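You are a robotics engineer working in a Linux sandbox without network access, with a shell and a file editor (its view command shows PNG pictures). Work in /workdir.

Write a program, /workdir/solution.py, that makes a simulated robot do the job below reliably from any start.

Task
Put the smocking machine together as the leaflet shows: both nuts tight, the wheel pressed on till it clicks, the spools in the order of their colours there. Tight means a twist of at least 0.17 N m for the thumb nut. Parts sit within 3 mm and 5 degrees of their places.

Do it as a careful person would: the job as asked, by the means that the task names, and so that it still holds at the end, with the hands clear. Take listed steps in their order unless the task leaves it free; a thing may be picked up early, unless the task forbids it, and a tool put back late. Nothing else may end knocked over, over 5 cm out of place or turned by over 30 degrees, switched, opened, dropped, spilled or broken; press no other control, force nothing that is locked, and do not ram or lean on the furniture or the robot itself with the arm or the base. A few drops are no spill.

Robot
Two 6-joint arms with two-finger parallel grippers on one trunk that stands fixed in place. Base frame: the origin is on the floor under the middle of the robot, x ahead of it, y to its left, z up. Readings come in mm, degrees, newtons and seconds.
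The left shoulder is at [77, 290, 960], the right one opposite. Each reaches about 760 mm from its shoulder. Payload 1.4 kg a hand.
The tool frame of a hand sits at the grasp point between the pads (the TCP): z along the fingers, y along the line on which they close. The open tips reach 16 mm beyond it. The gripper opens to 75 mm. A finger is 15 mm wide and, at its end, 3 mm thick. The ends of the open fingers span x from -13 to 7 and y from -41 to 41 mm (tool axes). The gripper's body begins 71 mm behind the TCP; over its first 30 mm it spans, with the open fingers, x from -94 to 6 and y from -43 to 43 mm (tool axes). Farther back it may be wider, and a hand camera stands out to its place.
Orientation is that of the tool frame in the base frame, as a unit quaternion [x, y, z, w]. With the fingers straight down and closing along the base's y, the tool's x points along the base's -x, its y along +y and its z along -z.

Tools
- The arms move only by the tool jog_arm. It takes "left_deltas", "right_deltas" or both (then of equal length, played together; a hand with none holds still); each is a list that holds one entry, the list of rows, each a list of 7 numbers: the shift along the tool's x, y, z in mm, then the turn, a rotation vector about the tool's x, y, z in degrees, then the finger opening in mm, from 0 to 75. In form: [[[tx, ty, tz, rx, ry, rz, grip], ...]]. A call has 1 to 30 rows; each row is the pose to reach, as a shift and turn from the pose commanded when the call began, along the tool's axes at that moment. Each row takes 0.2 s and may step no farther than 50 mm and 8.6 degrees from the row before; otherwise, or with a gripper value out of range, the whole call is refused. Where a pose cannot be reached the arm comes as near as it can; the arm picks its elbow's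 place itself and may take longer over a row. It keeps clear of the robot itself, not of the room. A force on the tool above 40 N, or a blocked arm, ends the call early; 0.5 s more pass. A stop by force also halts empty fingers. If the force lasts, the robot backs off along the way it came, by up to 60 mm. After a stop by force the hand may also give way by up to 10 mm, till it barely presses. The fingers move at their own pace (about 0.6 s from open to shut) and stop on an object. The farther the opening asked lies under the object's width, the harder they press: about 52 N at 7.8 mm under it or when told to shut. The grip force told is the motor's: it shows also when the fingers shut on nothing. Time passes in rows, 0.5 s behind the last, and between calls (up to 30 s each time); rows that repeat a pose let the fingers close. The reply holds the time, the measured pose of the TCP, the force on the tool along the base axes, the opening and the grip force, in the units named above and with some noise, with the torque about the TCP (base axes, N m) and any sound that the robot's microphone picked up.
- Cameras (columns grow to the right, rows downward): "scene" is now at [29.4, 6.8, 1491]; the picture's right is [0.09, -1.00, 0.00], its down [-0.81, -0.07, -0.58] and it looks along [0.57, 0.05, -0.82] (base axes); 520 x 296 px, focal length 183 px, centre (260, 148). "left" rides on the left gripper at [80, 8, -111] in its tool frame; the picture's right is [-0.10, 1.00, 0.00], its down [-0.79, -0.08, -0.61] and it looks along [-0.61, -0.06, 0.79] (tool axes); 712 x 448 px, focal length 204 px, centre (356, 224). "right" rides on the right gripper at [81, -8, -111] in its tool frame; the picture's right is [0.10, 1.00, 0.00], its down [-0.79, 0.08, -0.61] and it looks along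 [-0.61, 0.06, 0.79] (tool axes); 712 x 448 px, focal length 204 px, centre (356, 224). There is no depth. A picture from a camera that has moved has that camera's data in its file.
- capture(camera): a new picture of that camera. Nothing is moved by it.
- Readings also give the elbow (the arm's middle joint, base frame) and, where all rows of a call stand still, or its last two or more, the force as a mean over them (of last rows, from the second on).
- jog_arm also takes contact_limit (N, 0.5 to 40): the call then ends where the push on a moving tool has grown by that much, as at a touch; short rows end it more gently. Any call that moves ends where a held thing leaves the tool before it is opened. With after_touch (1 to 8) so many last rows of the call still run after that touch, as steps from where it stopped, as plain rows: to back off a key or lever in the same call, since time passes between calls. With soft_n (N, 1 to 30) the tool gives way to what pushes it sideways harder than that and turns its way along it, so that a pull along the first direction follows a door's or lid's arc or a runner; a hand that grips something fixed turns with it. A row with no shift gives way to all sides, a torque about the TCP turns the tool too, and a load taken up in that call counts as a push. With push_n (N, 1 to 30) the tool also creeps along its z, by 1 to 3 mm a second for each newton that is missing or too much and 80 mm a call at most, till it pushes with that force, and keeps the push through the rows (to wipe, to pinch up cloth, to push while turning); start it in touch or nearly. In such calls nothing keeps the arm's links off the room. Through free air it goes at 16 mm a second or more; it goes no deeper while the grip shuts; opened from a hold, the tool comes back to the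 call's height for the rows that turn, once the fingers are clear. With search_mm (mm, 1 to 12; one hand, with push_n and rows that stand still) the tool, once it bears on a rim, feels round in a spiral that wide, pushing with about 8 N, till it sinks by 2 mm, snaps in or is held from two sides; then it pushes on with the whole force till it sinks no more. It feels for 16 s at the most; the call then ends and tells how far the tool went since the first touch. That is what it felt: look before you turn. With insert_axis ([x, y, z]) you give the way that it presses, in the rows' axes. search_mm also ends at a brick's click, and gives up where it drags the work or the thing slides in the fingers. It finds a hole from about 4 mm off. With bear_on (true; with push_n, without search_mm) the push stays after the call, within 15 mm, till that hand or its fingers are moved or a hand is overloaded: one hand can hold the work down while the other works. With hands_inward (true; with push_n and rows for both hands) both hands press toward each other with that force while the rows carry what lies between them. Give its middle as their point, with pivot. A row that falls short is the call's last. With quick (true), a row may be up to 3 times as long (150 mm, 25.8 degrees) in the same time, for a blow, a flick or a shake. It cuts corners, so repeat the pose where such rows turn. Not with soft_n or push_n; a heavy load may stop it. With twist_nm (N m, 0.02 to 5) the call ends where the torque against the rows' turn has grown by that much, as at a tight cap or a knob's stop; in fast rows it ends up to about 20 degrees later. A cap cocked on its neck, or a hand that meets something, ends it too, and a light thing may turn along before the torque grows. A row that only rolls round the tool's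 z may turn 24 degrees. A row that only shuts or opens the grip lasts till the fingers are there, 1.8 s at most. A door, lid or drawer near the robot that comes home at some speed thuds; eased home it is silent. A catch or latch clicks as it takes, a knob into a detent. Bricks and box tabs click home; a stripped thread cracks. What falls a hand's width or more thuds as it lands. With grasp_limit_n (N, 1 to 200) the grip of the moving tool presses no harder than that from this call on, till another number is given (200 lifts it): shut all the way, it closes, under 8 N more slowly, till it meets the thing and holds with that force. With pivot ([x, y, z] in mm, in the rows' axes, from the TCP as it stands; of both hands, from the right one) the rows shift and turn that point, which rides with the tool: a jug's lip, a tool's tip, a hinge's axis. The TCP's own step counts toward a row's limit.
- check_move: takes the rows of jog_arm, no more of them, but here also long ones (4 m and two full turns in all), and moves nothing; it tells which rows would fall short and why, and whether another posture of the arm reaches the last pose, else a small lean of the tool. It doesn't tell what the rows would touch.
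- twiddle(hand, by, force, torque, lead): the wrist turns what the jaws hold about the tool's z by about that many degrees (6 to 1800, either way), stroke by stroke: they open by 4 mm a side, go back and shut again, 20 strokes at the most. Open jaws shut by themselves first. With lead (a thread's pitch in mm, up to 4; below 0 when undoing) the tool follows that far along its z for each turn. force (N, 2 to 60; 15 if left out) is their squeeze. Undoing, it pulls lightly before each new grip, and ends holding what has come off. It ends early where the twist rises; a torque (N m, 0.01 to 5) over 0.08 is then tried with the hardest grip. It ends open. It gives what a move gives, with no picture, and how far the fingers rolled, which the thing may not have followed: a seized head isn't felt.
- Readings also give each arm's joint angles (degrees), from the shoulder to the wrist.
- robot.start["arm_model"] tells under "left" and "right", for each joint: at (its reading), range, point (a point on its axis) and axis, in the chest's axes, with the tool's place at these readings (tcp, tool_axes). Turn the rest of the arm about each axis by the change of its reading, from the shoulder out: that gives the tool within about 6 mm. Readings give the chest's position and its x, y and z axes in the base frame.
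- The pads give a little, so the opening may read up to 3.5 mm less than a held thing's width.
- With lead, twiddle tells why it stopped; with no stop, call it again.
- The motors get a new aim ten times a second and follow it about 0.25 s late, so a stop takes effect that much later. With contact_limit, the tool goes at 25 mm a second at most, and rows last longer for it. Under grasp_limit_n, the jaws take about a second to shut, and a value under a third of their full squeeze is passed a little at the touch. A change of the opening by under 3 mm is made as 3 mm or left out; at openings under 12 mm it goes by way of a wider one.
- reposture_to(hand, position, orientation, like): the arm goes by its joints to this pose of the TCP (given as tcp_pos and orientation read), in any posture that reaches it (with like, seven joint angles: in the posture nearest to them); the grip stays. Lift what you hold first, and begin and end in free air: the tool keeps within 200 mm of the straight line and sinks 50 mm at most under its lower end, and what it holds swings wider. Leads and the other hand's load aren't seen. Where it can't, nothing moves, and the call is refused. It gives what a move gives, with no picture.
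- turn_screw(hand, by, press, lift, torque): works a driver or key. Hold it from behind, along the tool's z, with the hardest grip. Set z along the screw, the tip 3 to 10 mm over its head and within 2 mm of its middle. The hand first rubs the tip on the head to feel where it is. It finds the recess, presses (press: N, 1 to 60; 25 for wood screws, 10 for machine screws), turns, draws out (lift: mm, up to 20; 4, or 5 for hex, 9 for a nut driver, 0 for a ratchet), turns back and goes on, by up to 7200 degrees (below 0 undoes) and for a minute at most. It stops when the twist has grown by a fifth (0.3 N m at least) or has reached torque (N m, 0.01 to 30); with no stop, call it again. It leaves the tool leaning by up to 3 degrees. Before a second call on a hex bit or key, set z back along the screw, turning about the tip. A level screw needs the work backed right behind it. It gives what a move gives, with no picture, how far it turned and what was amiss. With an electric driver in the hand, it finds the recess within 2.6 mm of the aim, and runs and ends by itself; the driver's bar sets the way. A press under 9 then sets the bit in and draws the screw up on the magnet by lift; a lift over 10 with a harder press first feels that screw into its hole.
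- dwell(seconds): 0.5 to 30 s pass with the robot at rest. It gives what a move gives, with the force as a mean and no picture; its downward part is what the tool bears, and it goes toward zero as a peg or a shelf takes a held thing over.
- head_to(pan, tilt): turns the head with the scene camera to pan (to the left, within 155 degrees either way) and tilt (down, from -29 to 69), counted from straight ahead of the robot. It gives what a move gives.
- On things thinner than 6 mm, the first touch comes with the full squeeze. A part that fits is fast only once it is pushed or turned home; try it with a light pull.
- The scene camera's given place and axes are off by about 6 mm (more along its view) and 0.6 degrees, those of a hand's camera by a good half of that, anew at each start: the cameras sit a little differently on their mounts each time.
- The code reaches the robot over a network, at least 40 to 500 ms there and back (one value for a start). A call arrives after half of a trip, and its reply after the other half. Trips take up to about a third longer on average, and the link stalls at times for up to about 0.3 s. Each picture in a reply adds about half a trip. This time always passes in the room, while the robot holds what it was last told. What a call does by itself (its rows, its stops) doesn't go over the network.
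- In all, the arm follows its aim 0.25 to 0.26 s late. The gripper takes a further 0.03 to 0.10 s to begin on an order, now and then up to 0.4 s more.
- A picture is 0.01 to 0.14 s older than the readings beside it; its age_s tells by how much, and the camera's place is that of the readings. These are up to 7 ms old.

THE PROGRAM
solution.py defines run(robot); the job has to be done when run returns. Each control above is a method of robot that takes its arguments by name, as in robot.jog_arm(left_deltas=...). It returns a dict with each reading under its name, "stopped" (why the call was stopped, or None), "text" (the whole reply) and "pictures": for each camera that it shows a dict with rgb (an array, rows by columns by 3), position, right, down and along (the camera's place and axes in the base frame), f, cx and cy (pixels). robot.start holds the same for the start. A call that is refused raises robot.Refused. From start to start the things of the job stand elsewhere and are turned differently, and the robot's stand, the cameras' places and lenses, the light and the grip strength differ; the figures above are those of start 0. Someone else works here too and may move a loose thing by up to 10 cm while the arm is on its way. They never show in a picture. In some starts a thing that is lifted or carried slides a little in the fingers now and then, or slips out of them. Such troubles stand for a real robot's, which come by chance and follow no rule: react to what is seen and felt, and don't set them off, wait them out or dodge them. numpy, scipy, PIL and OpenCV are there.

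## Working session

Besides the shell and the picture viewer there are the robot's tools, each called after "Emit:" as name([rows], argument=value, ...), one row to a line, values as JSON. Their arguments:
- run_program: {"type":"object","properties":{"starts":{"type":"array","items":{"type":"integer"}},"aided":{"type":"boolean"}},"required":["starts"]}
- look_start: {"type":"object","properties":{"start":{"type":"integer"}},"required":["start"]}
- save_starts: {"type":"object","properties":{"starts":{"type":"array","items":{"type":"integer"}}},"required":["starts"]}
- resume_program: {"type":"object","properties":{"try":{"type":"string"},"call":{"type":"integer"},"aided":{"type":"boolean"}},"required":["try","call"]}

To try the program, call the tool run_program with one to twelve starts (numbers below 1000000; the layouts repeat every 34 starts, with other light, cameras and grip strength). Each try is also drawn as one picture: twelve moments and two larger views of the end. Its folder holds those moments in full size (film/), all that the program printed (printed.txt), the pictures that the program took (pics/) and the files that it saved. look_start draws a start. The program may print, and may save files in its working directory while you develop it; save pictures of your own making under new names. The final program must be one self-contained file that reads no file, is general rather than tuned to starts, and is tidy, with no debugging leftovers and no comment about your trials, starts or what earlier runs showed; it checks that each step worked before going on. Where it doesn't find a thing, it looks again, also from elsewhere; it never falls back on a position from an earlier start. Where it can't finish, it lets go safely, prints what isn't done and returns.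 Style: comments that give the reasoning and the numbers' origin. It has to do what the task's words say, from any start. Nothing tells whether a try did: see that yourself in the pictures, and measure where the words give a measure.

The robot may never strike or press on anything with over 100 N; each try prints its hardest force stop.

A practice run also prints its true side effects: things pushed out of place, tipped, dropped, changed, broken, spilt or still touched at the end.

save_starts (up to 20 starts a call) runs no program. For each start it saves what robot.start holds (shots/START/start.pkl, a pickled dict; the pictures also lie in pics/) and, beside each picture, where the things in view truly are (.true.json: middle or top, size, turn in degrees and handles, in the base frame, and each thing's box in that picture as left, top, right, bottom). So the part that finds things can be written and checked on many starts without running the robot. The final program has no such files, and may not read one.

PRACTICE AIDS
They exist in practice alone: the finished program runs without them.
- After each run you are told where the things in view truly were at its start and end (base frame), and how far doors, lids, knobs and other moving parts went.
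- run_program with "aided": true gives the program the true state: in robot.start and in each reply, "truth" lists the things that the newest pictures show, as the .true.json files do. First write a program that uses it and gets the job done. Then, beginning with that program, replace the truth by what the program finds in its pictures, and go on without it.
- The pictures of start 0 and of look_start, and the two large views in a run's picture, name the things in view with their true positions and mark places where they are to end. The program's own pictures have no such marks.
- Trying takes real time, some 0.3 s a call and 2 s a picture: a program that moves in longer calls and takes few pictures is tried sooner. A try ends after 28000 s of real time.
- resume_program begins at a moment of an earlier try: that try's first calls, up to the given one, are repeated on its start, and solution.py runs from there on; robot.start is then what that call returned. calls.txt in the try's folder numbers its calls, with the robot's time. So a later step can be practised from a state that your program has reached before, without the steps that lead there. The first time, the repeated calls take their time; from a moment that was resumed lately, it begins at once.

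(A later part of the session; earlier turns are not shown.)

```bash
cd /workdir; cat src/e_view.py src/f_hand.py
```

```text
from d_parts import *
# ----------------------------------------------------------------------------
# Pictures, and fitting shapes to their edges
# ----------------------------------------------------------------------------

DIRECTIONS = 12  # bins of edge direction in the maps for coarse searches


def sample(image, uv):
    uv = uv.astype(np.float32)
    return cv2.remap(image, uv[..., 0], uv[..., 1], cv2.INTER_LINEAR, borderMode=cv2.BORDER_REPLICATE)


class View:
    """A picture, its camera's pose (axes: right, down, along) and the (shape, pose) pairs that ride with it."""

    def __init__(self, picture):
        self.rgb = np.asarray(picture["rgb"], np.uint8)
        axes = np.array([picture["right"], picture["down"], picture["along"]], float).T
        self.told = pose(picture["position"], Rotation.from_matrix(axes).as_matrix())
        self.T = self.told.copy()
        self.f = float(picture["f"])
        self.centre = np.array([picture["cx"], picture["cy"]]) - 0.5  # pixel indices count from a pixel's middle
        self.size = np.array(self.rgb.shape[1::-1])
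        self.riders = []
        # Brightness and two colour differences, the latter weighted up since shading hardly changes them.
        # A lens blurs light, not grey values, so edges are located with the camera's gamma undone. The
        # logarithm makes contrasts count alike in light and shade; the 25 keeps the grain of black areas down.
        rgb = self.rgb.astype(np.float32)
        mix = np.float32([[0.3, 1.2, 0.5], [0.5, -1.2, 0.5], [0.2, 0, -1.0]])
        self.light = cv2.GaussianBlur(110 * (rgb / 110) ** 1.8, (0, 0), 0.6) @ mix
        self.tone = np.log(cv2.GaussianBlur(rgb, (0, 0), 0.6) + 25) @ mix
        self.maps = {}

    def project(self, points, T=None):
        """Pixels and depths of points in the base frame, for the camera at T."""
        local = apply(inv(self.T if T is None else T), points)
        return self.centre + self.f * local[..., :2] / np.maximum(local[..., 2:], 1e-3), local[..., 2]

    def rays(self, uv):
        uv = (np.asarray(uv, float) - self.centre) / self.f
        return unit(np.concatenate([uv, np.ones_like(uv[..., :1])], -1) @ self.T[:3, :3].T)

    def on_level(self, uv, z):
        ray = self.rays(uv)
        return self.T[:3, 3] + ray * (z - self.T[2, 3]) / np.minimum(ray[..., 2:], -1e-3)

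    def inside(self, uv, border=3):
        return ((uv >= border) & (uv <= self.size - 1 - border)).all(-1)

    def hidden(self, points, things):
        """Which points are behind the things, or behind what rides with the camera."""
        hidden = np.zeros(len(points), bool)
        for shape, T in list(things) + [(s, self.T @ T) for s, T in self.riders]:
            rest = np.flatnonzero(~hidden)
            back = inv(T)
            hidden[rest] = shape.hides(apply(back, points[rest]), apply(back, self.T[:3, 3]))
        return hidden

    def edges(self, things, others=()):
        """The visible edge points of things (base frame), their tangents, and their lengths in pixels."""
        parts = []
        for shape, T in things:
            point, tangent, length = shape.edges(apply(inv(T), self.T[:3, 3]))
            parts.append(np.c_[apply(T, point), tangent @ T[:3, :3].T, length])
        rows = np.vstack(parts)
        uv, depth = self.project(rows[:, :3])
        pixels = np.linalg.norm(self.project(rows[:, :3] + rows[:, 3:6] * rows[:, 6:])[0] - uv, axis=1)
        # About one point for every 1.5 pixels of edge is all that the picture can tell apart.
        keep = (depth > 20) & self.inside(uv) & (np.diff(np.floor(np.cumsum(pixels.clip(0, 1.5)) / 1.5), prepend=0) > 0)
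        rows, pixels = rows[keep], pixels[keep].clip(1.5, 4)
        keep = ~self.hidden(rows[:, :3], list(things) + list(others))
        return rows[keep, :3], rows[keep, 3:6], pixels[keep]

    def normals(self, points, tangents):
        uv = self.project(points)[0]
        along = unit(self.project(points + tangents * 0.1)[0] - uv)
        return uv, np.stack([-along[..., 1], along[..., 0]], -1)

    def peaks(self, uv, normal, reach):
        """The picture's steps along each normal: offsets to a fraction of a pixel, and strengths from 0 to 1."""
        offsets = np.arange(-reach - 1, reach + 1.01, 0.5)
        line = uv[:, None] + normal[:, None] * offsets[:, None]
        along = normal[:, None, ::-1] * [1, -1]
        profile = sum(sample(self.light, line + along * k) for k in (-1, 0, 1)) / 3
        step = np.linalg.norm(profile[:, 2:] - profile[:, :-2], axis=2)
        left, mid, right = step[:, :-2], step[:, 1:-1], step[:, 2:]
        top = (mid > left) & (mid >= right)
        offset = offsets[2:-2] + 0.25 * top * (right - left) / np.maximum(2 * mid - left - right, 1e-6)
        contrast = mid / (profile[:, 2:-2, 0] + 10)
        return offset, top * contrast ** 2 / (contrast ** 2 + 0.09 ** 2)

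    def edge_maps(self, blur):
        """For each direction, how near a pixel is to an edge that runs so, less what chance gives there."""
        if blur not in self.maps:
            gx, gy = (cv2.Sobel(self.tone, cv2.CV_32F, *d, scale=1 / 8) for d in ((1, 0), (0, 1)))
            xx, xy, yy = (gx * gx).sum(2), (gx * gy).sum(2), (gy * gy).sum(2)
            across = 0.5 * np.arctan2(2 * xy, xx - yy)
            power = xx + yy
            strength = power / (power + 0.03 ** 2 + 1.5 * cv2.GaussianBlur(power, (0, 0), 2))
            maps = []
            for k in range(DIRECTIONS):
                m = strength * np.maximum(np.cos(2 * (across - k * np.pi / DIRECTIONS)), 0) ** 3
                m = cv2.GaussianBlur(m.astype(np.float32), (0, 0), blur) * np.sqrt(1 + blur ** 2)
                maps.append(m - 0.7 * cv2.GaussianBlur(m, (0, 0), 3 * blur + 2))
            self.maps[blur] = np.array(maps, np.float32)
        return self.maps[blur]

    def match(self, points, tangents, weights, blur):
        """Coarse scores of many sets of edge points (last two axes: point, xyz) at once."""
        uv, normal = self.normals(points, tangents)
        k = np.round(np.arctan2(normal[..., 1], normal[..., 0]) * DIRECTIONS / np.pi).astype(int) % DIRECTIONS
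        at = np.round(uv).clip(0, self.size - 1).astype(int)
        return (self.edge_maps(blur)[k, at[..., 1], at[..., 0]] * self.inside(uv)) @ weights


def edge_equations(view, points, tangents, weights, origin, spread):
    """Normal equations for a small move (mm, and degrees about origin) that lays the points on the picture's
    edges, looked for within about `spread` pixels; and the length of edge that is found already."""
    if len(points) == 0:
        return np.zeros((6, 6)), np.zeros(6), 0.0
    uv, normal = view.normals(points, tangents)
    offset, strength = view.peaks(uv, normal, np.ceil(2.5 * spread))
    fit = strength * np.exp(-0.5 * (offset / spread) ** 2)
    best = fit.argmax(1)[:, None]
    miss, fit = np.take_along_axis(offset, best, 1)[:, 0], np.take_along_axis(fit, best, 1)[:, 0]
    depth = view.project(points)[1][:, None]
    slope = np.c_[view.f * normal, -(normal * (uv - view.centre)).sum(1)] / depth @ view.T[:3, :3].T
    J = np.c_[slope, np.radians(np.cross(points - origin, slope))]
    # Errors along an edge go together over some 8 pixels, and are about half the spread.
    w = fit * weights / 8 / (0.5 * spread) ** 2
    return J.T @ (J * w[:, None]), J.T @ (w * miss), float(fit @ weights)


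def belief(shift, turn, R=None):
    """The information matrix of a pose known to these deviations (mm, degrees) along the axes R."""
    axes = np.kron(np.eye(2), np.eye(3) if R is None else R[:3, :3])
    return axes @ np.diag(np.r_[np.ones(3) * shift, np.ones(3) * turn] ** -2.0) @ axes.T


class Fit:
    """A fitted pose, its information matrix, and how many of the pixels of edge in view were found."""

    def __init__(self, T, information, found, visible):
        self.T, self.information, self.found, self.visible = T, information, found, visible
        self.share = found / max(visible, 1.0)


def fit_thing(views, shape, start, prior, information, others=(), spreads=(3, 2, 1.4, 1, 0.8)):
    """The pose of shape that agrees best with the views and with the prior pose."""
    T = start
    for spread in spreads:
        seen = [(v, *v.edges([(shape, T)], others)) for v in views]
        back = inv(T)
        for _ in range(3):
            move = T @ back
            H, g, found = information.copy(), information @ gap(prior, T), 0.0
            for view, points, tangents, weights in seen:
                h, b, f = edge_equations(view, apply(move, points), tangents @ move[:3, :3].T, weights, T[:3, 3], spread)
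                H, g, found = H + h, g + b, found + f
            T = nudge(T, np.linalg.solve(H, g))
    return Fit(T, H, found, sum(s[3].sum() for s in seen))


def best_fit(fits):
    """The best of several fits of one thing. The first is the likeliest, so another must beat it by a tenth."""
    worth = np.array([fit.found - fit.visible / 3 for fit in fits])
    worth[0] += 0.1 * abs(worth[0])
    return fits[worth.argmax()]


def fit_camera(sights, start, prior, information, others=(), spreads=(4, 2.5, 1.5, 1, 0.8)):
    """The camera pose that agrees best with the prior pose and with sights: (view, things in it) from one place."""
    T = start
    for spread in spreads:
        for view, _ in sights:
            view.T = T
        seen = [(view, *view.edges(things, others)) for view, things in sights]
        for _ in range(3):
            H, g, found = information.copy(), information @ gap(prior, T), 0.0
            for view, points, tangents, weights in seen:
                view.T = T
                h, b, f = edge_equations(view, points, tangents, weights, T[:3, 3], spread)
                H, g, found = H + h, g - b, found + f
            T = nudge(T, np.linalg.solve(H, g))
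    return Fit(T, H, found, sum(s[3].sum() for s in seen))


def distinct(scores, places, apart, count):
    """Indices of the best scores whose places are at least `apart` from each other."""
    scores, chosen = np.array(scores, float), []
    while len(chosen) < count and np.isfinite(scores.max()):
        chosen.append(int(scores.argmax()))
        scores[np.linalg.norm(places - places[chosen[-1]], axis=1) < apart] = -np.inf
    return chosen


def locate_camera(view, things, prior, information, others=()):
    """Like fit_camera, for a prior of any width: turning the camera makes up for most of any error of its pose,
    so turns are tried first, out to three deviations."""
    view.T = prior
    points, tangents, weights = view.edges(things, others)
    if len(points) == 0:
        return Fit(prior, information, 0.0, 0.0)
    eye = prior[:3, 3]
    variance = np.diag(np.linalg.inv(information))
    doubt = np.sqrt(variance[3:].max() + variance[:3].max() * np.degrees(1 / np.median(np.linalg.norm(points - eye, axis=1))) ** 2)
    if doubt < 0.6:
        return fit_camera([(view, things)], prior, prior, information, others, (3, 2, 1.4, 1, 0.8))
    steps = np.arange(-12, 13.0)
    turns = np.array([w for w in itertools.product(steps, repeat=3) if norm(w) <= min(3 * doubt, 12)])
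    some = slice(None, None, len(points) // 300 + 1)
    batches = np.array_split(Rotation.from_rotvec(turns, degrees=True).as_matrix(), len(turns) // 200 + 1)
    scores = np.concatenate([view.match((points[some] - eye) @ R + eye, tangents[some] @ R, weights[some], 3) for R in batches])
    fits = [fit_camera([(view, things)], nudge(prior, np.r_[0, 0, 0, turns[k]]), prior, information, others, (7, 5, 3, 2, 1.4, 1, 0.8))
            for k in distinct(scores, turns, 2.5, 4)]
    return max(fits, key=lambda fit: fit.found)
from e_find import *
from b_joints import *
# ----------------------------------------------------------------------------
# The hand's own shape, in the tool frame, as one hand's camera shows the other hand
# ----------------------------------------------------------------------------

FULL_OPENING = 75.0
TIP, TIP_FRONT, TIP_REAR = 16.0, 7.5, -4.0
# A finger is a wedge. For each level z: its front and rear edge (x), and its inner and outer face (y, from the pad).
FINGER = [(TIP, TIP_FRONT, TIP_REAR, 0, 2.5), (-14, 8, -35, 0.5, 7), (-36, 8.5, -62, 2, 16), (-52, 9, -90, 2.5, 22),
          (-70, 9, -90, 2.5, 22)]
# The two outlines of a finger that its own camera sees against the table.
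FINGER_OUTLINES = [[(7.78, 1.89, 14.13), (8.03, 6.86, -14.26), (8.35, 12.25, -28), (8.67, 21.7, -51.6)],
                   [(-2.83, -0.12, 15), (-17.12, -0.04, 0), (-34.77, 1.15, -20)], [(-2.83, 0.3, 16.13), (-2.83, 1.5, 16.13)]]


def finger_solids(opening, sides=(1, -1), fatter=0.0):
    return [Solid([(x, side * (opening / 2 + y), z + fatter) for z, front, rear, inner, outer in levels
                   for x in (front + fatter, rear - fatter) for y in (inner - fatter, outer + fatter)])
            for side in sides for levels in zip(FINGER, FINGER[1:])]


def body_solids():
    return [Solid(box_corners((-94, -50, -85), (8, 50, -60))), Solid(box_corners((-76, -32, -200), (-12, 32, -85)))]


def hand_screen(opening):
    """What the hand hides from its camera, with a rim for the picture's blur."""
    shape = Shape()
    shape.solids = finger_solids(opening, fatter=0.7) + body_solids()
    return shape


def finger_outlines(opening):
    shape = Shape()
    for side, outline in itertools.product((1, -1), FINGER_OUTLINES):
        corners = (np.array(outline) + Y * opening / 2) * [1, side, 1]
        for a, b in zip(corners, corners[1:]):
            shape.line(a, b)
    return shape


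class HandCloud:
    """Points on the hand for clearance checks: dense on the fingertips, which work within a millimetre or two
    of other things, and sparse on the rest, which keeps well away."""

    def __init__(self):
        tip, *root = finger_solids(0, (1,))
        housing = apply(pose((80, 0, -110), rot(Y, -37.5)), box_corners((-23, -32, -26), (23, 32, 2)))
        strut = box_corners((-12, -16, -130), (75, 16, -118))
        rest = body_solids() + [Solid(housing), Solid(strut)]
        self.fine = tip.cloud(2.5), np.vstack([s.cloud(7.0) for s in root]), np.vstack([s.cloud(12.0) for s in rest])
        self.rough = tip.corners, np.vstack([s.corners for s in root]), np.vstack([s.corners for s in rest])

    def points(self, opening, rough=False):
        tip, root, rest = self.rough if rough else self.fine
        return [np.vstack([p + Y * opening / 2, (p + Y * opening / 2) * [1, -1, 1]]) for p in (tip, root)] + [rest]

    def clearance(self, relief, T, opening, rough=False, wider=0):
        """Spare height of the hand at one pose or many; 0 is the least that is worked with. A rough check takes
        the corners only: quick, and right wherever it finds no room."""
        margins = ((1, 1.0), (3, 3.0), (8, 6.0))  # sideways and below: for the tips, the fingers' roots, the rest
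        return np.min([relief.clearance(apply(T, points), beside + wider) - below
                       for points, (beside, below) in zip(self.points(opening, rough), margins)], axis=0)


HAND_CLOUD = HandCloud()
```

```bash
cd /workdir; cat src/g_arm.py src/h_board.py
```

```text
from f_hand import *
# ----------------------------------------------------------------------------
# An arm that learns its own errors from its camera and allows for its joints' softness and friction
# ----------------------------------------------------------------------------

# Measured on the arm, joint by joint. A link trails its motor's reading by the backlash (degrees, with a scatter) and by
# a share FLEX of the motor's own lag. In all, friction holds it some degrees behind its command, and a load bends it
# away at so many N m for each degree.
BACKLASH = np.array([0.07, 0.0, 0.0, 0.02, 0.07, 0.04])
BACKLASH_SCATTER = np.array([0.07, 0.04, 0.05, 0.1, 0.1, 0.1])
FLEX = np.array([0.28, 0.28, 0.2, 0.04, 0.04, 0.04])
FRICTION = np.array([0.14, 0.36, 0.24, 0.52, 0.5, 0.54])
STIFFNESS = np.array([5.0, 5.0, 5.4, 0.68, 0.18, 0.175])
# How far off the readings may be before any picture: the joints' zeros (degrees), the shoulder's place against the
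# board and the fingers' against the wrist (mm and degrees each). They cover the "some millimetres and 2 to 6 degrees"
# of the robot's description and the error of the scene camera that finds the board.
DOUBT = np.r_[0.5, 1.2, 0.8, 3.5, 1.5, 3.5, 18, 14, 7, 0.5, 1.2, 1.0, 1, 1, 1.5, 0.3, 0.3, 0.3, BACKLASH_SCATTER]
# What is allowed for when a picture does not fit: the board may have been pushed, or the posture is a new one.
JOLT = np.r_[np.full(6, 0.4), 5, 5, 2, 0, 0, 0.5, np.zeros(12)]
VIEW_HEIGHT = 872.0  # with the TCP at this height the fingertips pass 20 mm over the tallest part, found or not
ZEROS, STAND, FINGERS, SLACK = (slice(k, k + 6) for k in range(0, 24, 6))


class Trouble(Exception):
    """A step did not go as it should; the caller looks again and tries anew."""


def jog(aims, **options):
    """One call that commands joint angles row by row, given for one arm or both. Falling short is Trouble."""
    robot = next(iter(aims)).robot
    try:
        reply = robot.jog_arm(**{arm.name + "_deltas": arm.rows(rows) for arm, rows in aims.items()}, **options)
    except robot.Refused as refusal:
        raise Trouble("a move was refused: %s" % refusal) from None
    for why in [arm.moved(reply, rows[-1]) for arm, rows in aims.items()]:
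        if why:
            raise Trouble(why)


class Arm:
    def __init__(self, robot, name):
        self.robot, self.name, self.side = robot, name, 1 if name == "left" else -1
        self.site, self.world = np.eye(4), None
        self.error, self.covariance = np.zeros(24), np.diag(DOUBT ** 2)
        self.read(robot.start)
        self.q, self.play = self.motors.copy(), np.zeros(6)  # the links' angles, and the backlash that is taken up
        self.aim, self.opening = self.q.copy(), FULL_OPENING  # what is commanded
        self.mount = inv(forward(self.side, self.q)) @ View(robot.start["pictures"][name]).told
        self.thing = self.grasp = None  # what is held, and its pose in the tool frame
        self.hold, self.held_width = None, 0.0  # the number of that grasp, and the opening that it gave
        self.load = 0.0  # N of its weight that the arm bears
        self.heard = ""  # the sounds during its calls
        self.droop = np.zeros(6)  # by how much the command must lead each joint, friction and load apart

    def read(self, reply):
        """Joint readings come in tenths of a degree, which is 0.8 mm at the tool; the tool's reading sharpens them."""
        q = np.delete(np.array(reply[self.name + "_joint angles"], float), 2)
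        told = pose(reply[self.name + "_tcp_pos"], Rotation.from_quat(reply[self.name + "_orientation"]).as_matrix())
        J, W = jacobian(self.side, q), belief(0.1, 0.07)
        self.motors = q + np.linalg.solve(J.T @ W @ J + np.eye(6) / 0.04 ** 2, J.T @ W @ gap(told, forward(self.side, q)))
        self.width = reply[self.name + "_gripper_width"]
        self.force = np.array(reply.get(self.name + "_mean force", reply[self.name + "_force"]), float)
        self.moment = np.array(reply[self.name + "_moment"], float)

    # Where the hand truly is

    def frames(self, error):
        at = pose(shoulder(self.side))
        return nudge(self.site @ at, error[STAND]) @ inv(at), nudge(np.eye(4), error[FINGERS])

    def tool(self, q=None, error=None):
        """The tool's true pose in the board's frame at the joint angles q."""
        q, error = self.q if q is None else q, self.error if error is None else error
        stand, fingers = self.frames(error)
        return stand @ forward(self.side, q + error[ZEROS] + error[SLACK]) @ fingers

    def joints(self, T):
        """The joint angles at which the tool truly is at T (one pose or many)."""
        stand, fingers = self.frames(self.error)
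        q = backward(self.side, inv(stand) @ T @ inv(fingers))
        return q - self.error[ZEROS] - self.error[SLACK]

    def camera_slopes(self, error):
        camera = self.tool(error=error) @ self.mount
        return camera, np.array([gap(self.tool(error=error + 0.01 * e) @ self.mount, camera) / 0.01 for e in np.eye(24)]).T

    def picture(self):
        view = View(self.robot.capture(camera=self.name)["pictures"][self.name])
        view.riders = [(hand_screen(self.width), inv(self.mount))]
        return view

    def look(self):
        """Takes a picture, locates its camera by the board, and learns from that (an iterated Kalman filter)."""
        view = self.picture()
        prior, J = self.camera_slopes(self.error)
        unmodelled = belief(0.15, 0.04)
        landmarks, others = [self.world.board] + self.world.machine(), [t.body for t in self.world.loose()]
        if self.thing:
            others.append((self.thing.kind.shape, self.tool() @ self.grasp))
        tries = []
        for covariance in (self.covariance, self.covariance + np.diag(JOLT ** 2)):
            information = np.linalg.inv(J @ covariance @ J.T + np.linalg.inv(unmodelled))
            tries.append((locate_camera(view, landmarks, prior, information, others), information, covariance))
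            if tries[0][0].share > 0.72:
                break
        fit, information, covariance = tries[-1] if tries[-1][0].share > 1.1 * tries[0][0].share else tries[0]
        view.located = fit.share > 0.5 and fit.found > 200
        if view.located:
            H = fit.information - information
            H -= H @ np.linalg.solve(H + unmodelled, H)
            error, known = self.error, np.linalg.inv(covariance)
            for _ in range(2):
                camera, J = self.camera_slopes(error)
                error = error + np.linalg.solve(known + J.T @ H @ J, J.T @ H @ gap(fit.T, camera) + known @ (self.error - error))
            self.error, self.covariance = error, np.linalg.inv(known + J.T @ H @ J)
        view.T = fit.T if view.located else prior
        trace("look", self.name, "%.2f %d" % (fit.share, fit.found), gap(fit.T, prior))  # DEV
        return view

    def find_mount(self):
        """The camera may sit several millimetres off its given place, most along its view. The fingers' outlines at
        three openings tell where it is. False if they are not clear."""
        sights = []
        for opening in (FULL_OPENING, 50.0, 25.0):
            self.set_fingers(opening)
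            view = self.picture()
            view.riders = []
            sights.append((view, [(finger_outlines(self.width), np.eye(4))]))
        information = belief((2.5, 2.5, 6), 0.35, self.mount)
        starts = [self.mount @ pose(shift) for shift in itertools.product((-3, 3), (0,), (-9, 0, 9))]
        fit = max((fit_camera(sights, T, self.mount, information, spreads=(6, 4, 2.5, 1.5, 1, 0.8)) for T in starts), key=lambda f: f.found)
        trace("mount", self.name, "%.2f" % fit.share, gap(fit.T, self.mount))  # DEV
        self.set_fingers(FULL_OPENING)
        if fit.share > 0.6:
            self.mount = fit.T
        return fit.share > 0.6

    # Moving

    def slopes(self, q, at=0 * Z):
        """The Jacobian in the board's axes for the point `at` of the tool frame."""
        return np.kron(np.eye(2), self.site[:3, :3]) @ jacobian(self.side, q, forward(self.side, q)[:3, :3] @ at)

    def give(self, q, force, torque=0 * Z, at=0 * Z):
        """How far the command must lie beyond the joints q for the tool to exert this force (N) and torque (N m)."""
        return self.slopes(q, at).T @ np.r_[np.degrees(force) / 1000, torque] / STIFFNESS

    def neutral(self, q):
        """The command under which the joints would rest at q if they had no friction."""
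        return q + self.droop + self.give(q, Z * self.load)

    def rows(self, aims):
        back = inv(forward(self.side, self.aim))
        steps = [back @ forward(self.side, aim) for aim in aims]
        return [[np.r_[T[:3, 3], rotvec(T), self.opening].tolist() for T in steps]]

    def moved(self, reply, aim):
        """Takes note of a call that commanded `aim` last. Returns why it fell short, if it did."""
        before = self.motors
        self.read(reply)
        self.heard += " " + str(reply.get("heard") or "")
        why = reply["stopped"] or next((str(v) for k, v in reply.items() if k.startswith(self.name + " hand out of reach")), None)
        self.aim = np.array(self.motors if why else aim)  # after a stop the robot commands the pose that it has got to
        self.play = np.clip(self.play + self.motors - before, -BACKLASH, BACKLASH)
        self.q = self.motors - self.play - FLEX * (self.aim - self.droop - self.motors)
        # What the pictures told of the backlash's scatter fades as the joints move.
        kept = np.r_[np.ones(18), 0.9 * np.exp(-np.abs(self.motors - before) / 0.5)]
        self.error = self.error * kept
        self.covariance = self.covariance * np.outer(kept, kept) + np.diag((1 - kept ** 2) * DOUBT ** 2)
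        return why

    def send(self, aims, opening=None, **options):
        self.opening = self.opening if opening is None else float(opening)
        jog({self: aims}, **options)

    def commands(self, path):
        """Commands that make the joints follow the path: each leads its joint by its friction. Also returns how
        far each joint goes on its last way."""
        held, aims, run = self.q.copy(), [], np.zeros(6)
        for q in path:
            moving = (np.abs(q - held) > 0.15 * FRICTION) | ((q - held) * run > 0)
            step = np.where(moving, q - held, 0)
            run = np.where(step * run < 0, step, run + step)
            held = held + step
            aims.append(self.neutral(held) + FRICTION * np.sign(run))
        return aims, run

    def follow(self, path, pace=40.0, opening=None):
        """Goes along a path of joint angles, easing in and out, at `pace` mm a row at most. Returns how far each
        joint went on its last way."""
        path = np.vstack([self.q, path])
        poses = [forward(self.side, q) for q in path]
        steps = np.array([gap(b, a) for a, b in zip(poses, poses[1:])])
        length = np.maximum(np.linalg.norm(steps[:, :3], axis=1), np.linalg.norm(steps[:, 3:], axis=1) * 40 / 6) / pace
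        length = np.r_[0, np.cumsum(length + 1e-6)]
        ends = np.linspace(0, length[-1], int(length[-1] / 17) + 2)
        for start, end in zip(ends, ends[1:]):
            count = int(1.5 * (end - start)) + 3
            t = np.arange(1, count + 1) / count
            along = start + (end - start) * t * t * (3 - 2 * t)
            aims, run = self.commands(np.array([np.interp(along, length, joint) for joint in path.T]).T)
            self.send(aims + aims[-1:], opening)
        return run

    def line(self, T):
        """Joint angles along the straight way from here to the pose T."""
        start = self.tool()
        step = gap(T, start)
        count = int(max(norm(step[:3]) / 4, norm(step[3:]) / 2)) + 1
        path = self.joints(np.array([nudge(start, step * k / count) for k in range(1, count + 1)]))
        if spare(path).min() < min(0, spare(self.q)) - 3:
            raise Trouble("the %s arm does not reach there" % self.name)
        return path

    def slide(self, T, pace=8.0, opening=None):
        self.follow(self.line(T), pace, opening)

    def nearly(self, T, at, slack=0.4):
        """Joint angles that bring the tool's point `at` exactly where the pose T has it. The wrist's joints stick
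        and then jump by some 0.4 degrees, so they stay as they are if they are that near; the others make up for it."""
        q = self.joints(T)
        q[3:] = np.where(np.abs(q - self.q) < slack, self.q, q)[3:]
        for _ in range(2):
            q[:3] += np.linalg.solve(self.slopes(q, at)[:3, :3], apply(T, at) - apply(self.tool(q), at))
        return q

    def steer(self, T, at=TIP_MIDDLE):
        self.follow([self.nearly(T, at)], 4.0)

    def set_fingers(self, opening, **options):
        self.send([self.aim] * 3, opening, **options)

    def ease(self):
        """Rows that take the command back to where the joints are, so that the tool presses on nothing."""
        aim = self.neutral(self.q)
        return list(np.linspace(self.aim, aim, 2 + int(np.abs(aim - self.aim).max() / 3))[1:]) + [aim]

    # Travelling

    def raised(self, q, height):
        """Joint angles on the way straight up from q, as far as the joints allow."""
        poses = np.array([shifted(self.tool(q), Z * h) for h in np.linspace(0, height, int(height / 8) + 2)])
        path = self.joints(poses)
        path[:, 1] -= 0.5 * np.maximum(JOINT_RANGE[2, 0] - path[:, 2], 0)  # a bent elbow lowers the hand
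        path = path.clip(*JOINT_RANGE.T)
        path[0] = q
        return path

    def room(self, relief, path, opening, wider):
        """The least spare height of the hand, and of what it holds, along a path."""
        poses = np.array([self.tool(q) for q in path])
        room = HAND_CLOUD.clearance(relief, poses, opening, wider=wider).min()
        if self.thing:
            room = min(room, relief.clearance(apply(poses @ self.grasp, self.thing.kind.cloud), wider).min())
        return room

    def travel(self, goal, opening=None):
        """Goes up, across and down to the joint angles `goal`, no higher than it takes to pass well over all
        things: a part that slips out then does not fall far."""
        relief, widest = self.world.relief(), max(self.opening, opening or 0) if not self.thing else self.width
        low, high = (self.tool(q)[2, 3] for q in (self.q, goal))
        for level in max(min(low, high), VIEW_HEIGHT if self.world.lost() else 0) + np.arange(0, 300, 12):
            up, down = self.raised(self.q, max(level - low, 0)), self.raised(goal, max(level - high, 0))[::-1]
            across = np.linspace(up[-1], down[0], int(np.abs(down[0] - up[-1]).max() / 1.2) + 2)
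            if self.room(relief, across, widest, 12) > 10:
                break
        else:
            raise Trouble("the %s arm finds no free way" % self.name)
        run = self.follow(np.vstack([up, across, down]), 24.0 if self.thing else 40.0, opening)
        # A joint that has run on in free air trails its command by its friction; the rest is scatter, and droop.
        more = self.aim - self.neutral(self.q) - FRICTION * np.sign(run)
        self.droop += np.where(np.abs(run) > 2 * FRICTION + 0.5, 0.15 * more.clip(-1, 1), 0)

    def park(self):
        """Goes high up in front of its own shoulder, out of the other arm's way and of the scene camera's view."""
        goal = backward(self.side, pointing((330, 400 * self.side, 950), 0, 0))
        if not self.world:
            self.follow(np.linspace(self.q, goal, 10))
        elif np.abs(self.q - goal).max() > 8:
            self.travel(goal)
from g_arm import *
# ----------------------------------------------------------------------------
# Finding the board, and the machine's base on it
# ----------------------------------------------------------------------------


def find_board(view):
    """The board's pose in the robot's base frame from a scene picture, or None. The machine's green base is the
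    greenest patch of that size at table height in front of the robot; the edges then give the exact place."""
    x, y = np.meshgrid(np.arange(200, 850, 4.0), np.arange(-600, 600, 4.0), indexing="ij")
    uv = view.project(np.stack([x, y, np.full_like(x, BASE)], -1))[0]
    green = np.clip(-sample(view.tone, uv)[..., 1], 0, 0.3) * view.inside(uv)
    inner, outer = cv2.blur(green, (50, 35)), cv2.blur(green, (70, 55))
    best = np.unravel_index((1.5 * inner - outer).argmax(), x.shape)
    guess, board, base = pose((x[best], y[best], 0)), board_shape(), base_shape()
    board.rows, board.solids = np.vstack([board.rows, base.rows]), board.solids + base.solids
    information = belief((25, 25, 0.1), (0.01, 0.01, 10))
    fits = [fit_thing([view], board, guess @ pose(R=rot(Z, yaw)), guess, information, spreads=(3, 2, 1.4, 1)) for yaw in (0, -7, 7, -14, 14)]
    fit = max(fits, key=lambda f: f.found)
    trace("board", fit.T[:3, 3], rotvec(fit.T), "%.2f" % fit.share)  # DEV
    return fit.T if fit.share > 0.3 else None


def follow_base(view, world, held=()):
    """Measures the base against the board alone, for the work pushes it about. Less than half a mm is scatter."""
    shape, T = world.base
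    seen_from, others = view.T, [t.body for t in world.things if not (t.held or t.lost)] + list(held)
    camera = fit_camera([(view, [world.board])], view.T, view.T, belief(2, 0.5), others + [world.base], (3, 2, 1.4, 1, 0.8))
    view.T = camera.T
    fit = fit_thing([view], shape, T, T, belief((3, 3, 0.01), (0.001, 0.001, 2)), others, (5, 3, 2, 1.4, 1, 0.8))
    view.T = seen_from
    step = gap(fit.T, T)
    trace("base", "%.2f %d %.2f %d" % (camera.share, camera.found, fit.share, fit.found), step[[0, 1, 5]], gap(fit.T, np.eye(4))[[0, 1, 5]])  # DEV
    if min(camera.found, fit.found) > 250 and min(camera.share, fit.share) > 0.55 and norm(step * [1, 1, 0, 0, 0, 1.7]) > 0.5:
        world.move_base(fit.T)
```

```bash
cd /workdir; cat src/i_plan.py src/j_carry.py src/k_seat.py
```

```text
from h_leaflet import *
# ----------------------------------------------------------------------------
# Choosing the arm and the grasp, and the stops on the way where one grasp does not serve both ends
# ----------------------------------------------------------------------------

# From the wrist's pitch joint to the fingertips. A push along this line does not bend the soft wrist.
STIFF_LINE = unit([44, 0, 256])
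HOVER = 12.0  # mm over a part from which it is looked at
PICK_ROOM, RELEASE_ROOM = 8.0, 5.0  # mm by which the fingers open past a part's width, at the least


class Station:
    """A pose in which a part is taken or left, and what each way of holding it there costs (inf: can't be done).
    way: the line along which it comes and goes; care: how much a stiff push along that line matters."""

    def __init__(self, kind, T, way=Z * 30, room=PICK_ROOM, care=1.0, allowed=None):
        self.kind, self.T, self.way, self.room, self.care, self.allowed = kind, T, way, room, care, allowed
        self.tools = (T @ kind.alike)[:, None] @ kind.grasps  # by likeness of the part and by grasp
        self.costs, self.checked = None, False

    def rate(self, arms, relief):
        self.costs = np.full((len(arms), *self.tools.shape[:2]), np.inf)
        likely = (self.tools[..., 2, 2] < -0.35) & (np.abs(self.tools[..., 2, 1]) < 0.55)
        if self.allowed:
            likely &= self.allowed(self.tools)
        like, grasp = np.nonzero(likely)
        tools = self.tools[like, grasp]
        clear = self.clearance(relief, tools, grasp, rough=True) >= 0
        like, grasp, tools = like[clear], grasp[clear], tools[clear]
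        off_line = np.degrees(np.arccos(np.clip(-(tools[:, :3, :3] @ STIFF_LINE) @ unit(self.way), -1, 1)))
        cost = self.kind.costs[grasp] / 2 + self.care * (off_line / 40) ** 2 + 12 * tools[:, 2, 1] ** 2
        over = tools.copy()
        over[:, 2, 3] += self.rise(tools) + HOVER
        for costs, arm in zip(self.costs, arms):
            q = arm.joints(np.array([tools, shifted(tools, self.way), over]))
            left = spare(q).min(0)
            # The straighter the elbow, the more the hand scatters toward and away from the shoulder.
            strain = (np.maximum(22 - left, 0) / 12) ** 2 + self.care * (np.maximum(70 - q[0, :, 2], 0) / 40) ** 2
            costs[like, grasp] = np.where(left > 2, cost + strain, np.inf)
        return self

    def rise(self, tools):
        """How far the fingertips have to rise to be level with the part's top."""
        return apply(self.T, self.kind.corners)[:, 2].max() - apply(tools, [TIP_MIDDLE])[..., 0, 2]

    def clearance(self, relief, tools, grasp, **options):
        """The fingers sweep from the part's width out to the opening that lets it in."""
        clearance = np.zeros(len(tools))
        for width in np.unique(self.kind.widths[grasp]):
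            for some in np.array_split(np.flatnonzero(self.kind.widths[grasp] == width), len(tools) // 200 + 1):
                clearance[some] = np.min([HAND_CLOUD.clearance(relief, tools[some], width + more, **options)
                                          for more in (0, self.room)], axis=0)
        return clearance

    def check(self, relief):
        """Strikes out what the rough check let through, and marks down what passes narrowly."""
        like, grasp = np.nonzero(np.isfinite(self.costs).any(0))
        tools = self.tools[like, grasp]
        roomy = self.clearance(relief, tools, grasp, wider=3) >= 0
        like, grasp, tools = like[~roomy], grasp[~roomy], tools[~roomy]
        self.costs[:, like, grasp] += np.where(self.clearance(relief, tools, grasp) >= 0, 0.7, np.inf)
        self.checked = True
        return self


class Move:
    """One carry: the arm, the grasp's number, and the part's pose (of its likenesses) at both ends."""

    def __init__(self, arms, start, end):
        total = start.costs.min(1) + end.costs.min(1)
        k, self.grasp = np.unravel_index(total.argmin(), total.shape)
        self.arm, self.cost, self.end = arms[k], total.min(), end
        self.taken, self.left = (s.T @ s.kind.alike[s.costs[k, :, self.grasp].argmin()] for s in (start, end))


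def free_spots(thing, relief, arms):
    """Level places on the mat with room all round the part: the best for each arm, and the best for both."""
    x, y = np.meshgrid(np.arange(-170, 110, 10.0), np.arange(-380, 381, 10.0))
    spots = np.c_[x.ravel(), y.ravel(), np.full(x.size, MAT)]
    radius = int(np.linalg.norm(np.ptp(thing.kind.corners, axis=0)) / 2)
    inside = ((spots[:, :2] > BOARD[0] + radius + 12) & (spots[:, :2] < BOARD[1] - radius - 12)).all(1)
    crowding = sum(relief.height(spots, radius + room) > MAT + 1 for room in (8, 16, 25, 40, 60))
    spots, crowding = spots[inside & (crowding < 5)], crowding[inside & (crowding < 5)]
    # An arm has the widest choice of postures some 380 mm from its shoulder.
    reach = [np.abs(np.linalg.norm((spots - apply(arm.site, shoulder(arm.side)))[:, :2], axis=1) - 380) for arm in arms]
    return [spots[k] for k in {(r + 30 * crowding).argmin() for r in reach + [np.max(reach, axis=0)] if len(r)}]


def stops(thing, relief, arms):
    """Stations at which the part may be put down on the way. It may be let go leaning a little, and drops flat."""
    kind = thing.kind
    for spot, rest in itertools.product(free_spots(thing, relief, arms), kind.rests):
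        turns = 1 if kind.round and abs(rest[2, 2]) > 0.9 else 12 if len(kind.flips) > 1 else 24
        for k in range(turns):
            yield Station(kind, kind.resting(rot(Z, 15 * k) @ rest, *spot), care=1.5).rate(arms, relief)


def next_move(thing, goal, arms, relief):
    """The first carry of the cheapest series, of three at most, that brings the part to the goal station."""
    start = Station(thing.kind, thing.T).rate(arms, relief).check(relief)
    goal.rate(arms, relief).check(relief)
    direct, extra = Move(arms, start, goal), 9.0  # what one more carry costs
    if direct.cost < extra + 3:
        return direct
    between = list(stops(thing, relief, arms))
    while between:
        first, last = (s.costs.min(1).ravel() for s in (start, goal))
        costs = np.array([s.costs.min(1).ravel() for s in between])
        to, onward = (costs + first).min(1) + extra, (costs + last).min(1)
        second = (costs + onward[:, None]).min(0) + extra
        totals = np.array([to + onward, to + (costs + second).min(1)])
        hops, k = np.unravel_index(totals.argmin(), totals.shape)
        if totals.min() >= direct.cost:
            break
        series = [k, (costs + costs[k] + onward[:, None]).min(1).argmin()][:hops + 1]
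        if all(between[n].checked for n in series):
            move = Move(arms, start, between[k])
            move.cost = totals.min()
            return move
        for n in series:
            if not between[n].checked:
                between[n].check(relief)
    if not np.isfinite(direct.cost):
        raise Trouble("no grasp brings the %s to its place" % thing.kind.name)
    return direct


def move_aside(thing, start, arms, relief):
    """The cheapest carry from the start station to any free spot, if it can be the usual way up."""
    moves = [Move(arms, start, stop) for stop in stops(thing, relief, arms)]
    for move in sorted(moves, key=lambda m: m.cost - 4 * thing.kind.upright(m.end.T))[:10]:
        move = Move(arms, start, move.end.check(relief))
        if np.isfinite(move.cost):
            return move
    raise Trouble("there is no way to put the %s aside" % thing.kind.name)
from i_plan import *
# ----------------------------------------------------------------------------
# Taking, holding and leaving a part
# ----------------------------------------------------------------------------


def sight(arm, thing, doubt=3.0):
    """Looks at a part that lies still, and corrects its place. Returns the view."""
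    view, others = arm.look(), arm.world.bodies(but=thing)
    spreads = (5, 3.5, 2.5, 1.5, 1, 0.8) if doubt > 1.5 else (2, 1.4, 1, 0.8)
    fit = fit_thing([view], thing.kind.shape, thing.T, thing.T, resting_belief(thing.leaning or thing.fitted, doubt), others, spreads)
    trace("sight", thing.kind.name, "%.2f %d" % (fit.share, fit.found), gap(fit.T, thing.T), arm.robot.true(thing.kind, fit.T))  # DEV
    arm.robot.show(view, [(thing.kind.shape, fit.T)], others)  # DEV
    if not view.located or fit.share < 0.45:
        thing.lost = not thing.fitted
        raise Trouble("the %s is not where it was" % thing.kind.name)
    thing.T = fit.T
    return view


def between_pads(grasp, planned):
    """The pose in the tool frame that shut pads give to a part at `grasp`: they centre it and turn it flat to
    them. `planned` is the tool's pose in the part's frame, which tells the faces that they meet."""
    middle = apply(grasp @ planned, TIP_MIDDLE)
    grasp = turned(grasp, middle, swing(grasp[:3, :3] @ planned[:3, 1], Y))
    return shifted(grasp, -Y * middle[1])


def pads(tool):
    """What the pads tell of the pose of a part between them, as an information matrix."""
    return belief((1e3, 0.1, 1e3), (0.15, 1e3, 0.15), tool)


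def past(tool, thing, more):
    """The tool drawn up, square to the line on which the fingers close, until their tips are `more` over the part."""
    above = apply(thing.T, thing.kind.corners)[:, 2].max() - apply(tool, TIP_MIDDLE)[2]
    return shifted(tool, unit(Z - tool[:3, 1] * tool[2, 1]) * (above + more))


def take(arm, thing, move):
    """Goes to the part, looks at it from just above, grips it, and notes how it lies in the hand."""
    kind, world, relief = thing.kind, arm.world, arm.world.relief(but=thing)
    planned, width = kind.grasps[move.grasp], kind.widths[move.grasp]
    thing.T = move.taken
    opening = next((width + room for room in (20, 16, 12) if width + room <= FULL_OPENING
                    and HAND_CLOUD.clearance(relief, thing.T @ planned, width + room + 3) >= 0), width + PICK_ROOM)
    arm.travel(arm.joints(past(thing.T @ planned, thing, HOVER)).clip(*JOINT_RANGE.T), opening)
    view = sight(arm, thing)
    if norm(thing.T[:3, 3] - move.taken[:3, 3]) > 5 or check_loose([view], world):
        raise Trouble("things have moved about the %s" % kind.name)
    arm.slide(past(thing.T @ planned, thing, 4))
    sight(arm, thing, 1.0)
    tool = thing.T @ planned
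    arm.slide(shifted(tool, Z * 2.5), 5.0)
    for _ in range(3):
        arm.steer(tool)
        trace("  at part", gap(arm.tool(), tool))  # DEV
        if norm(gap(arm.tool(), tool)[:3]) < 1.0:
            break
    arm.set_fingers(0.0, grasp_limit_n=200)
    trace("  width", arm.width, width, arm.force)  # DEV
    if not -4.5 < arm.width - width < 1.5:  # the pads give by up to 3.5 mm
        arm.set_fingers(opening)
        thing.lost = not thing.fitted
        raise Trouble("the fingers did not get hold of the %s" % kind.name)
    arm.thing, arm.hold, arm.held_width, thing.held = thing, move.grasp, arm.width, True
    arm.grasp = between_pads(inv(arm.tool()) @ thing.T, planned)
    # The part still stands on its support, which fixes its distance from the camera better than its size does.
    view = arm.look()
    tool = view.T @ inv(arm.mount)
    prior = tool @ between_pads(inv(tool) @ thing.T, planned)
    information = (belief(1.5, 3) if thing.leaning else belief((1.5, 1.5, 0.2), 1.0)) + pads(tool)
    fit = fit_thing([view], kind.shape, prior, prior, information, world.bodies(), (2, 1.4, 1, 0.8))
    trace("  held", "%.2f %d" % (fit.share, fit.found), gap(fit.T, prior), gap(fit.T, thing.T), arm.robot.true(kind, fit.T))  # DEV
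    arm.robot.show(view, [(kind.shape, fit.T)], [world.board])  # DEV
    arm.grasp, arm.load = inv(tool) @ fit.T, kind.weight


def lift(arm):
    """Draws the held part straight up until it is clear of what it stood in."""
    cloud = apply(arm.tool() @ arm.grasp, arm.thing.kind.cloud)
    arm.slide(shifted(arm.tool(), Z * (6 - min(arm.world.relief().clearance(cloud, 3), 0))), 4.0)


def check_hold(arm, base=False):
    """Looks at the board, at the base if asked, and at the held part, which may have slid or turned between the
    pads. Returns the part's pose as seen."""
    kind, view = arm.thing.kind, arm.look()
    tool = view.T @ inv(arm.mount)
    prior, others = tool @ arm.grasp, arm.world.bodies()
    if base and view.located:
        follow_base(view, arm.world, [(kind.shape, prior)])
    fits = [fit_thing([view], kind.shape, prior, prior, belief(0.6, 1.5) + pads(tool), others)]
    for x, z, turn in ((0, 0, 0), (4, 0, 0), (-4, 0, 0), (0, 5, 0), (0, 0, 10), (0, 0, -10)):
        start = tool @ turned(shifted(arm.grasp, (x, 0, z)), TIP_MIDDLE - 5 * Z, rot(Y, turn))
        fits.append(fit_thing([view], kind.shape, start, start, belief(2.5, 6) + pads(tool), others, (4, 2.5, 1.5, 1, 0.8)))
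    fit = best_fit(fits)
    trace("  hold", fits.index(fit), "%.2f %d" % (fit.share, fit.found), gap(inv(tool) @ fit.T, arm.grasp), arm.width, arm.force, arm.robot.true(kind, fit.T))  # DEV
    arm.robot.show(view, [(kind.shape, fit.T)] + arm.world.machine(), [], fit.T)  # DEV
    if fit.share < 0.4 or abs(arm.width - arm.held_width) > 3:
        raise Trouble("the %s does not sit in the fingers as it should" % kind.name)
    arm.grasp = inv(tool) @ fit.T
    return fit.T


def push(arm, T, foot, force, radius=0.0, way=-Z):
    """Brings the held part to the pose T and bears on along `way` with `force`. Meanwhile the hand circles by `radius`
    and turns a little to and fro, so that the part's point `foot` finds its way."""
    tool = T @ inv(arm.grasp)
    at = apply(arm.grasp, foot)
    goal = arm.nearly(tool, at)
    count = 2 + int(norm(gap(tool, arm.tool())[:3]) / 4)
    aims = arm.commands(np.linspace(arm.q, goal, count + 1)[1:])[0]
    press = arm.give(goal, way * force, at=at)
    aims.append(aims[-1] + press / 2)
    slopes, centre = arm.slopes(goal, at), arm.neutral(goal) + press
    for k in range(1, 14) if radius else []:
        step = radius * np.r_[rot(way, 60 * k) @ np.roll(way, 1), way * np.sin(k * np.pi / 2) / 4]
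        aims.append(centre + np.linalg.solve(slopes, step * min(k / 4, 1, (14 - k) / 4)))
    arm.send(aims + [centre] * 2)


def release(arm):
    """Takes the strain off the held part, lets go of it and draws the fingers up past it."""
    thing, tool, relief = arm.thing, arm.tool(), arm.world.relief()
    opening = next((arm.width + room for room in (16, 12, 9) if arm.width + room <= FULL_OPENING
                    and HAND_CLOUD.clearance(relief, tool, arm.width + room + 2) >= 0), arm.width + RELEASE_ROOM + 1)
    arm.load = 0.0
    arm.send(arm.ease())
    if not thing.fitted:
        thing.T = arm.tool() @ arm.grasp
    thing.held, thing.leaning, arm.thing = False, False, None
    arm.set_fingers(min(opening, FULL_OPENING))
    arm.slide(past(tool, thing, 10), 5.0)


def put_down(arm, T):
    """Sets the held part on the mat at the pose T, and sees where it has come to rest."""
    thing = arm.thing
    arm.travel(arm.joints(shifted(T, Z * 10) @ inv(arm.grasp)).clip(*JOINT_RANGE.T))
    try:
        check_hold(arm)
    except Trouble:
        if arm.width < 3:  # if it is only held askew, it has to be put down all the more
            raise
    push(arm, T, 0 * Z, 2.0)
    release(arm)
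    thing.T = thing.kind.resting(T[:3, :3], *thing.T[:2, 3], MAT)
    sight(arm, thing)
from j_carry import *
# ----------------------------------------------------------------------------
# Fitting a part into its place
# ----------------------------------------------------------------------------


class Place:
    """Where a part belongs, in the frame of the machine's base.
    way: the direction in which it goes in; rims: how far short of its pose it has to find its way into or onto something;
    depth: how far past a rim it surely has; foot: the point of it that does so first, from the pose's origin;
    stir: the radius in which it feels for the way; short: how far short it stops until it is screwed or pressed home."""

    def __init__(self, name, kind, T, rims, foot, stir, way=-Z, depth=2.0, short=0.0):
        self.name, self.kind, self.T, self.rims, self.foot, self.stir = name, kind, T, rims, T[:3, 3] + foot, stir
        self.way, self.depth, self.short = way, depth, short
        self.thing, self.done, self.failures = None, False, 0

    def station(self, world):
        # The wheel goes on sideways, where no hand has a stiff line; it is pushed by allowing for the wrist's give.
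        care = 1.0 if self.kind is WHEEL else 4.0
        return Station(self.kind, world.base[1] @ self.T, -self.way * (self.rims[0] + 12), RELEASE_ROOM, care)


def places():
    """The leaflet's steps in their order. The heights follow from the parts' sizes: the drive roller lies on the
    bottom of the cheeks' slots, the blocks on its journals, the top roller on them, the straps on the cheeks."""
    axle, top = CHEEK_FOOT + CHEEK_SLOT + JOURNAL, CHEEK_FOOT + CHEEK_HEIGHT

    def pair(kind, x, z, *rest, **more):
        return [Place("%s %s" % (name, kind.name), kind, pose((x, side * SLOT_Y, z)), *rest, **more)
                for name, side in (("right", -1), ("left", 1))]

    return [*pair(CHEEK, SLOT_X, CHEEK_FOOT, (12,), 0 * Z, 3),
            Place(DRIVE_ROLLER.name, DRIVE_ROLLER, pose((SLOT_X, 0, axle), LYING), (35,), 0 * Z, 0),
            *pair(BLOCK, SLOT_X, axle + 13, (27,), -7 * Z, 3),
            Place(TOP_ROLLER.name, TOP_ROLLER, pose((SLOT_X, 0, axle + 26), LYING), (9,), 0 * Z, 0),
            *pair(STRAP, SLOT_X, top + 4.3, (17.5, 7.7), (STUD_X, 0, -4.3), 3),
            *pair(NUT, SLOT_X + STUD_X, top + 15.5, (8.7,), -6.7 * Z, 2.5, short=6.6),
            Place(WHEEL.name, WHEEL, pose((SLOT_X, -110.2, axle), LYING), (10,), 7 * Y, 2.5, way=Y, depth=4.5, short=2.0),
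            *[Place("spool %d from the left" % (k + 1), SPOOL, pose((PIN_X, y, BASE + 15)), (PIN_TOP - BASE,), -15 * Z, 2.5, depth=3.0)
              for k, y in enumerate(PIN_Y)]]


def seat(arm, place, T):
    """Brings the held part into its place. T is that likeness of the place's pose which suits the grasp."""
    way, foot = place.way, apply(inv(T), place.foot)

    def target(short, offset=0 * Z):
        return shifted(arm.world.base[1] @ T, offset - way * short)

    def over(short, offset=0 * Z):
        return target(short, offset) @ inv(arm.grasp)

    def shortfall():
        return (apply(target(0), foot) - apply(check_hold(arm), foot)) @ way

    def pass_rim(rim):
        for offset in [0 * Z, 0 * Z] + [1.2 * rot(way, angle) @ np.roll(way, 1) for angle in (0, 180, 90, 270)]:
            arm.slide(over(rim + 3, offset), 4.0)
            check_hold(arm)
            for _ in range(3):
                arm.steer(over(rim + 2.5, offset), apply(arm.grasp, foot))
                miss = apply(arm.tool() @ arm.grasp, foot) - apply(target(rim, offset), foot)
                trace("  over", miss, gap(arm.tool() @ arm.grasp, target(0))[3:])  # DEV
                if norm(np.cross(miss, way)) < 0.7:
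                    break
            push(arm, target(rim - place.depth, offset), foot, 3.0, place.stir, way)
            left = shortfall()
            trace("  rim", rim, offset, "%.1f" % left, arm.force)  # DEV
            if left < rim - place.depth + 0.8:
                return left
        raise Trouble("the %s does not go in" % place.kind.name)

    def go_home(left):
        stalls = 0
        while stalls < 3:  # 12 mm at a time, so that a jam meets no more than some 25 N
            push(arm, target(max(left - 12, place.short)), foot, 3.0, max(place.stir, 1.5) if stalls else 0, way)
            before, left = left, shortfall()
            trace("  seat", "%.1f" % left, arm.force)  # DEV
            if left < place.short + 1.5:
                return
            stalls += left > before - 3
        raise Trouble("the %s jams" % place.kind.name)

    arm.travel(arm.joints(over(place.rims[0] + 12)).clip(*JOINT_RANGE.T))
    check_hold(arm, base=True)
    if spare(arm.joints(over(0))) < -1 or HAND_CLOUD.clearance(arm.world.relief(), over(place.short), arm.width) < -2.5:
        raise Trouble("the %s has slid too far in the fingers" % place.kind.name)
    try:
        go_home([pass_rim(rim) for rim in place.rims][-1])
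    except Trouble:
        arm.slide(over(place.rims[0] + 8), 4.0)
        raise


def sits(views, world, thing):
    """Whether the views show a fitted part in its place, within the task's 3 mm and 5 degrees less the error of
    seeing; None if they show too little of it."""
    others = world.bodies(but=thing)
    views = best_views(views, apply(thing.T, thing.kind.corners.mean(0)), [], 3)
    starts = [shifted(thing.T, Z * height) for height in (0, 4, 8)]
    fit = best_fit([fit_thing(views, thing.kind.shape, T, T, belief((1.5, 1.5, 1), 2), others) for T in starts])
    miss = gap(fit.T, thing.T)
    trace("sits", thing.kind.name, "%.2f %d" % (fit.share, fit.visible), miss, thing.T[:3, 3])  # DEV
    return fit.share > 0.45 and norm(miss[:3]) < 2.5 and norm(miss[3:]) < 4.5 if fit.visible > 50 else None


def unfit(views, world, place):
    """Notes that a part is not in its place after all, and finds it if it only hangs askew there."""
    thing, place.thing, place.done = place.thing, None, False
    others = world.bodies(but=thing)
    tilts = np.array([0 * X, X, -X, Y, -Y]) * 12
    starts = [nudge(thing.T, np.r_[-place.way * short, tilt]) for short in (0, 5, 10, 16, 23) for tilt in tilts]
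    fit = best_fit([fit_thing(views, thing.kind.shape, T, T, belief(3, 8), others, (4, 2.5, 1.5, 1, 0.8)) for T in starts])
    trace("unfit", thing.kind.name, "%.2f %d" % (fit.share, fit.visible), gap(fit.T, thing.T))  # DEV
    thing.T, thing.fitted, thing.leaning, thing.lost = fit.T, False, True, fit.share < 0.55
```

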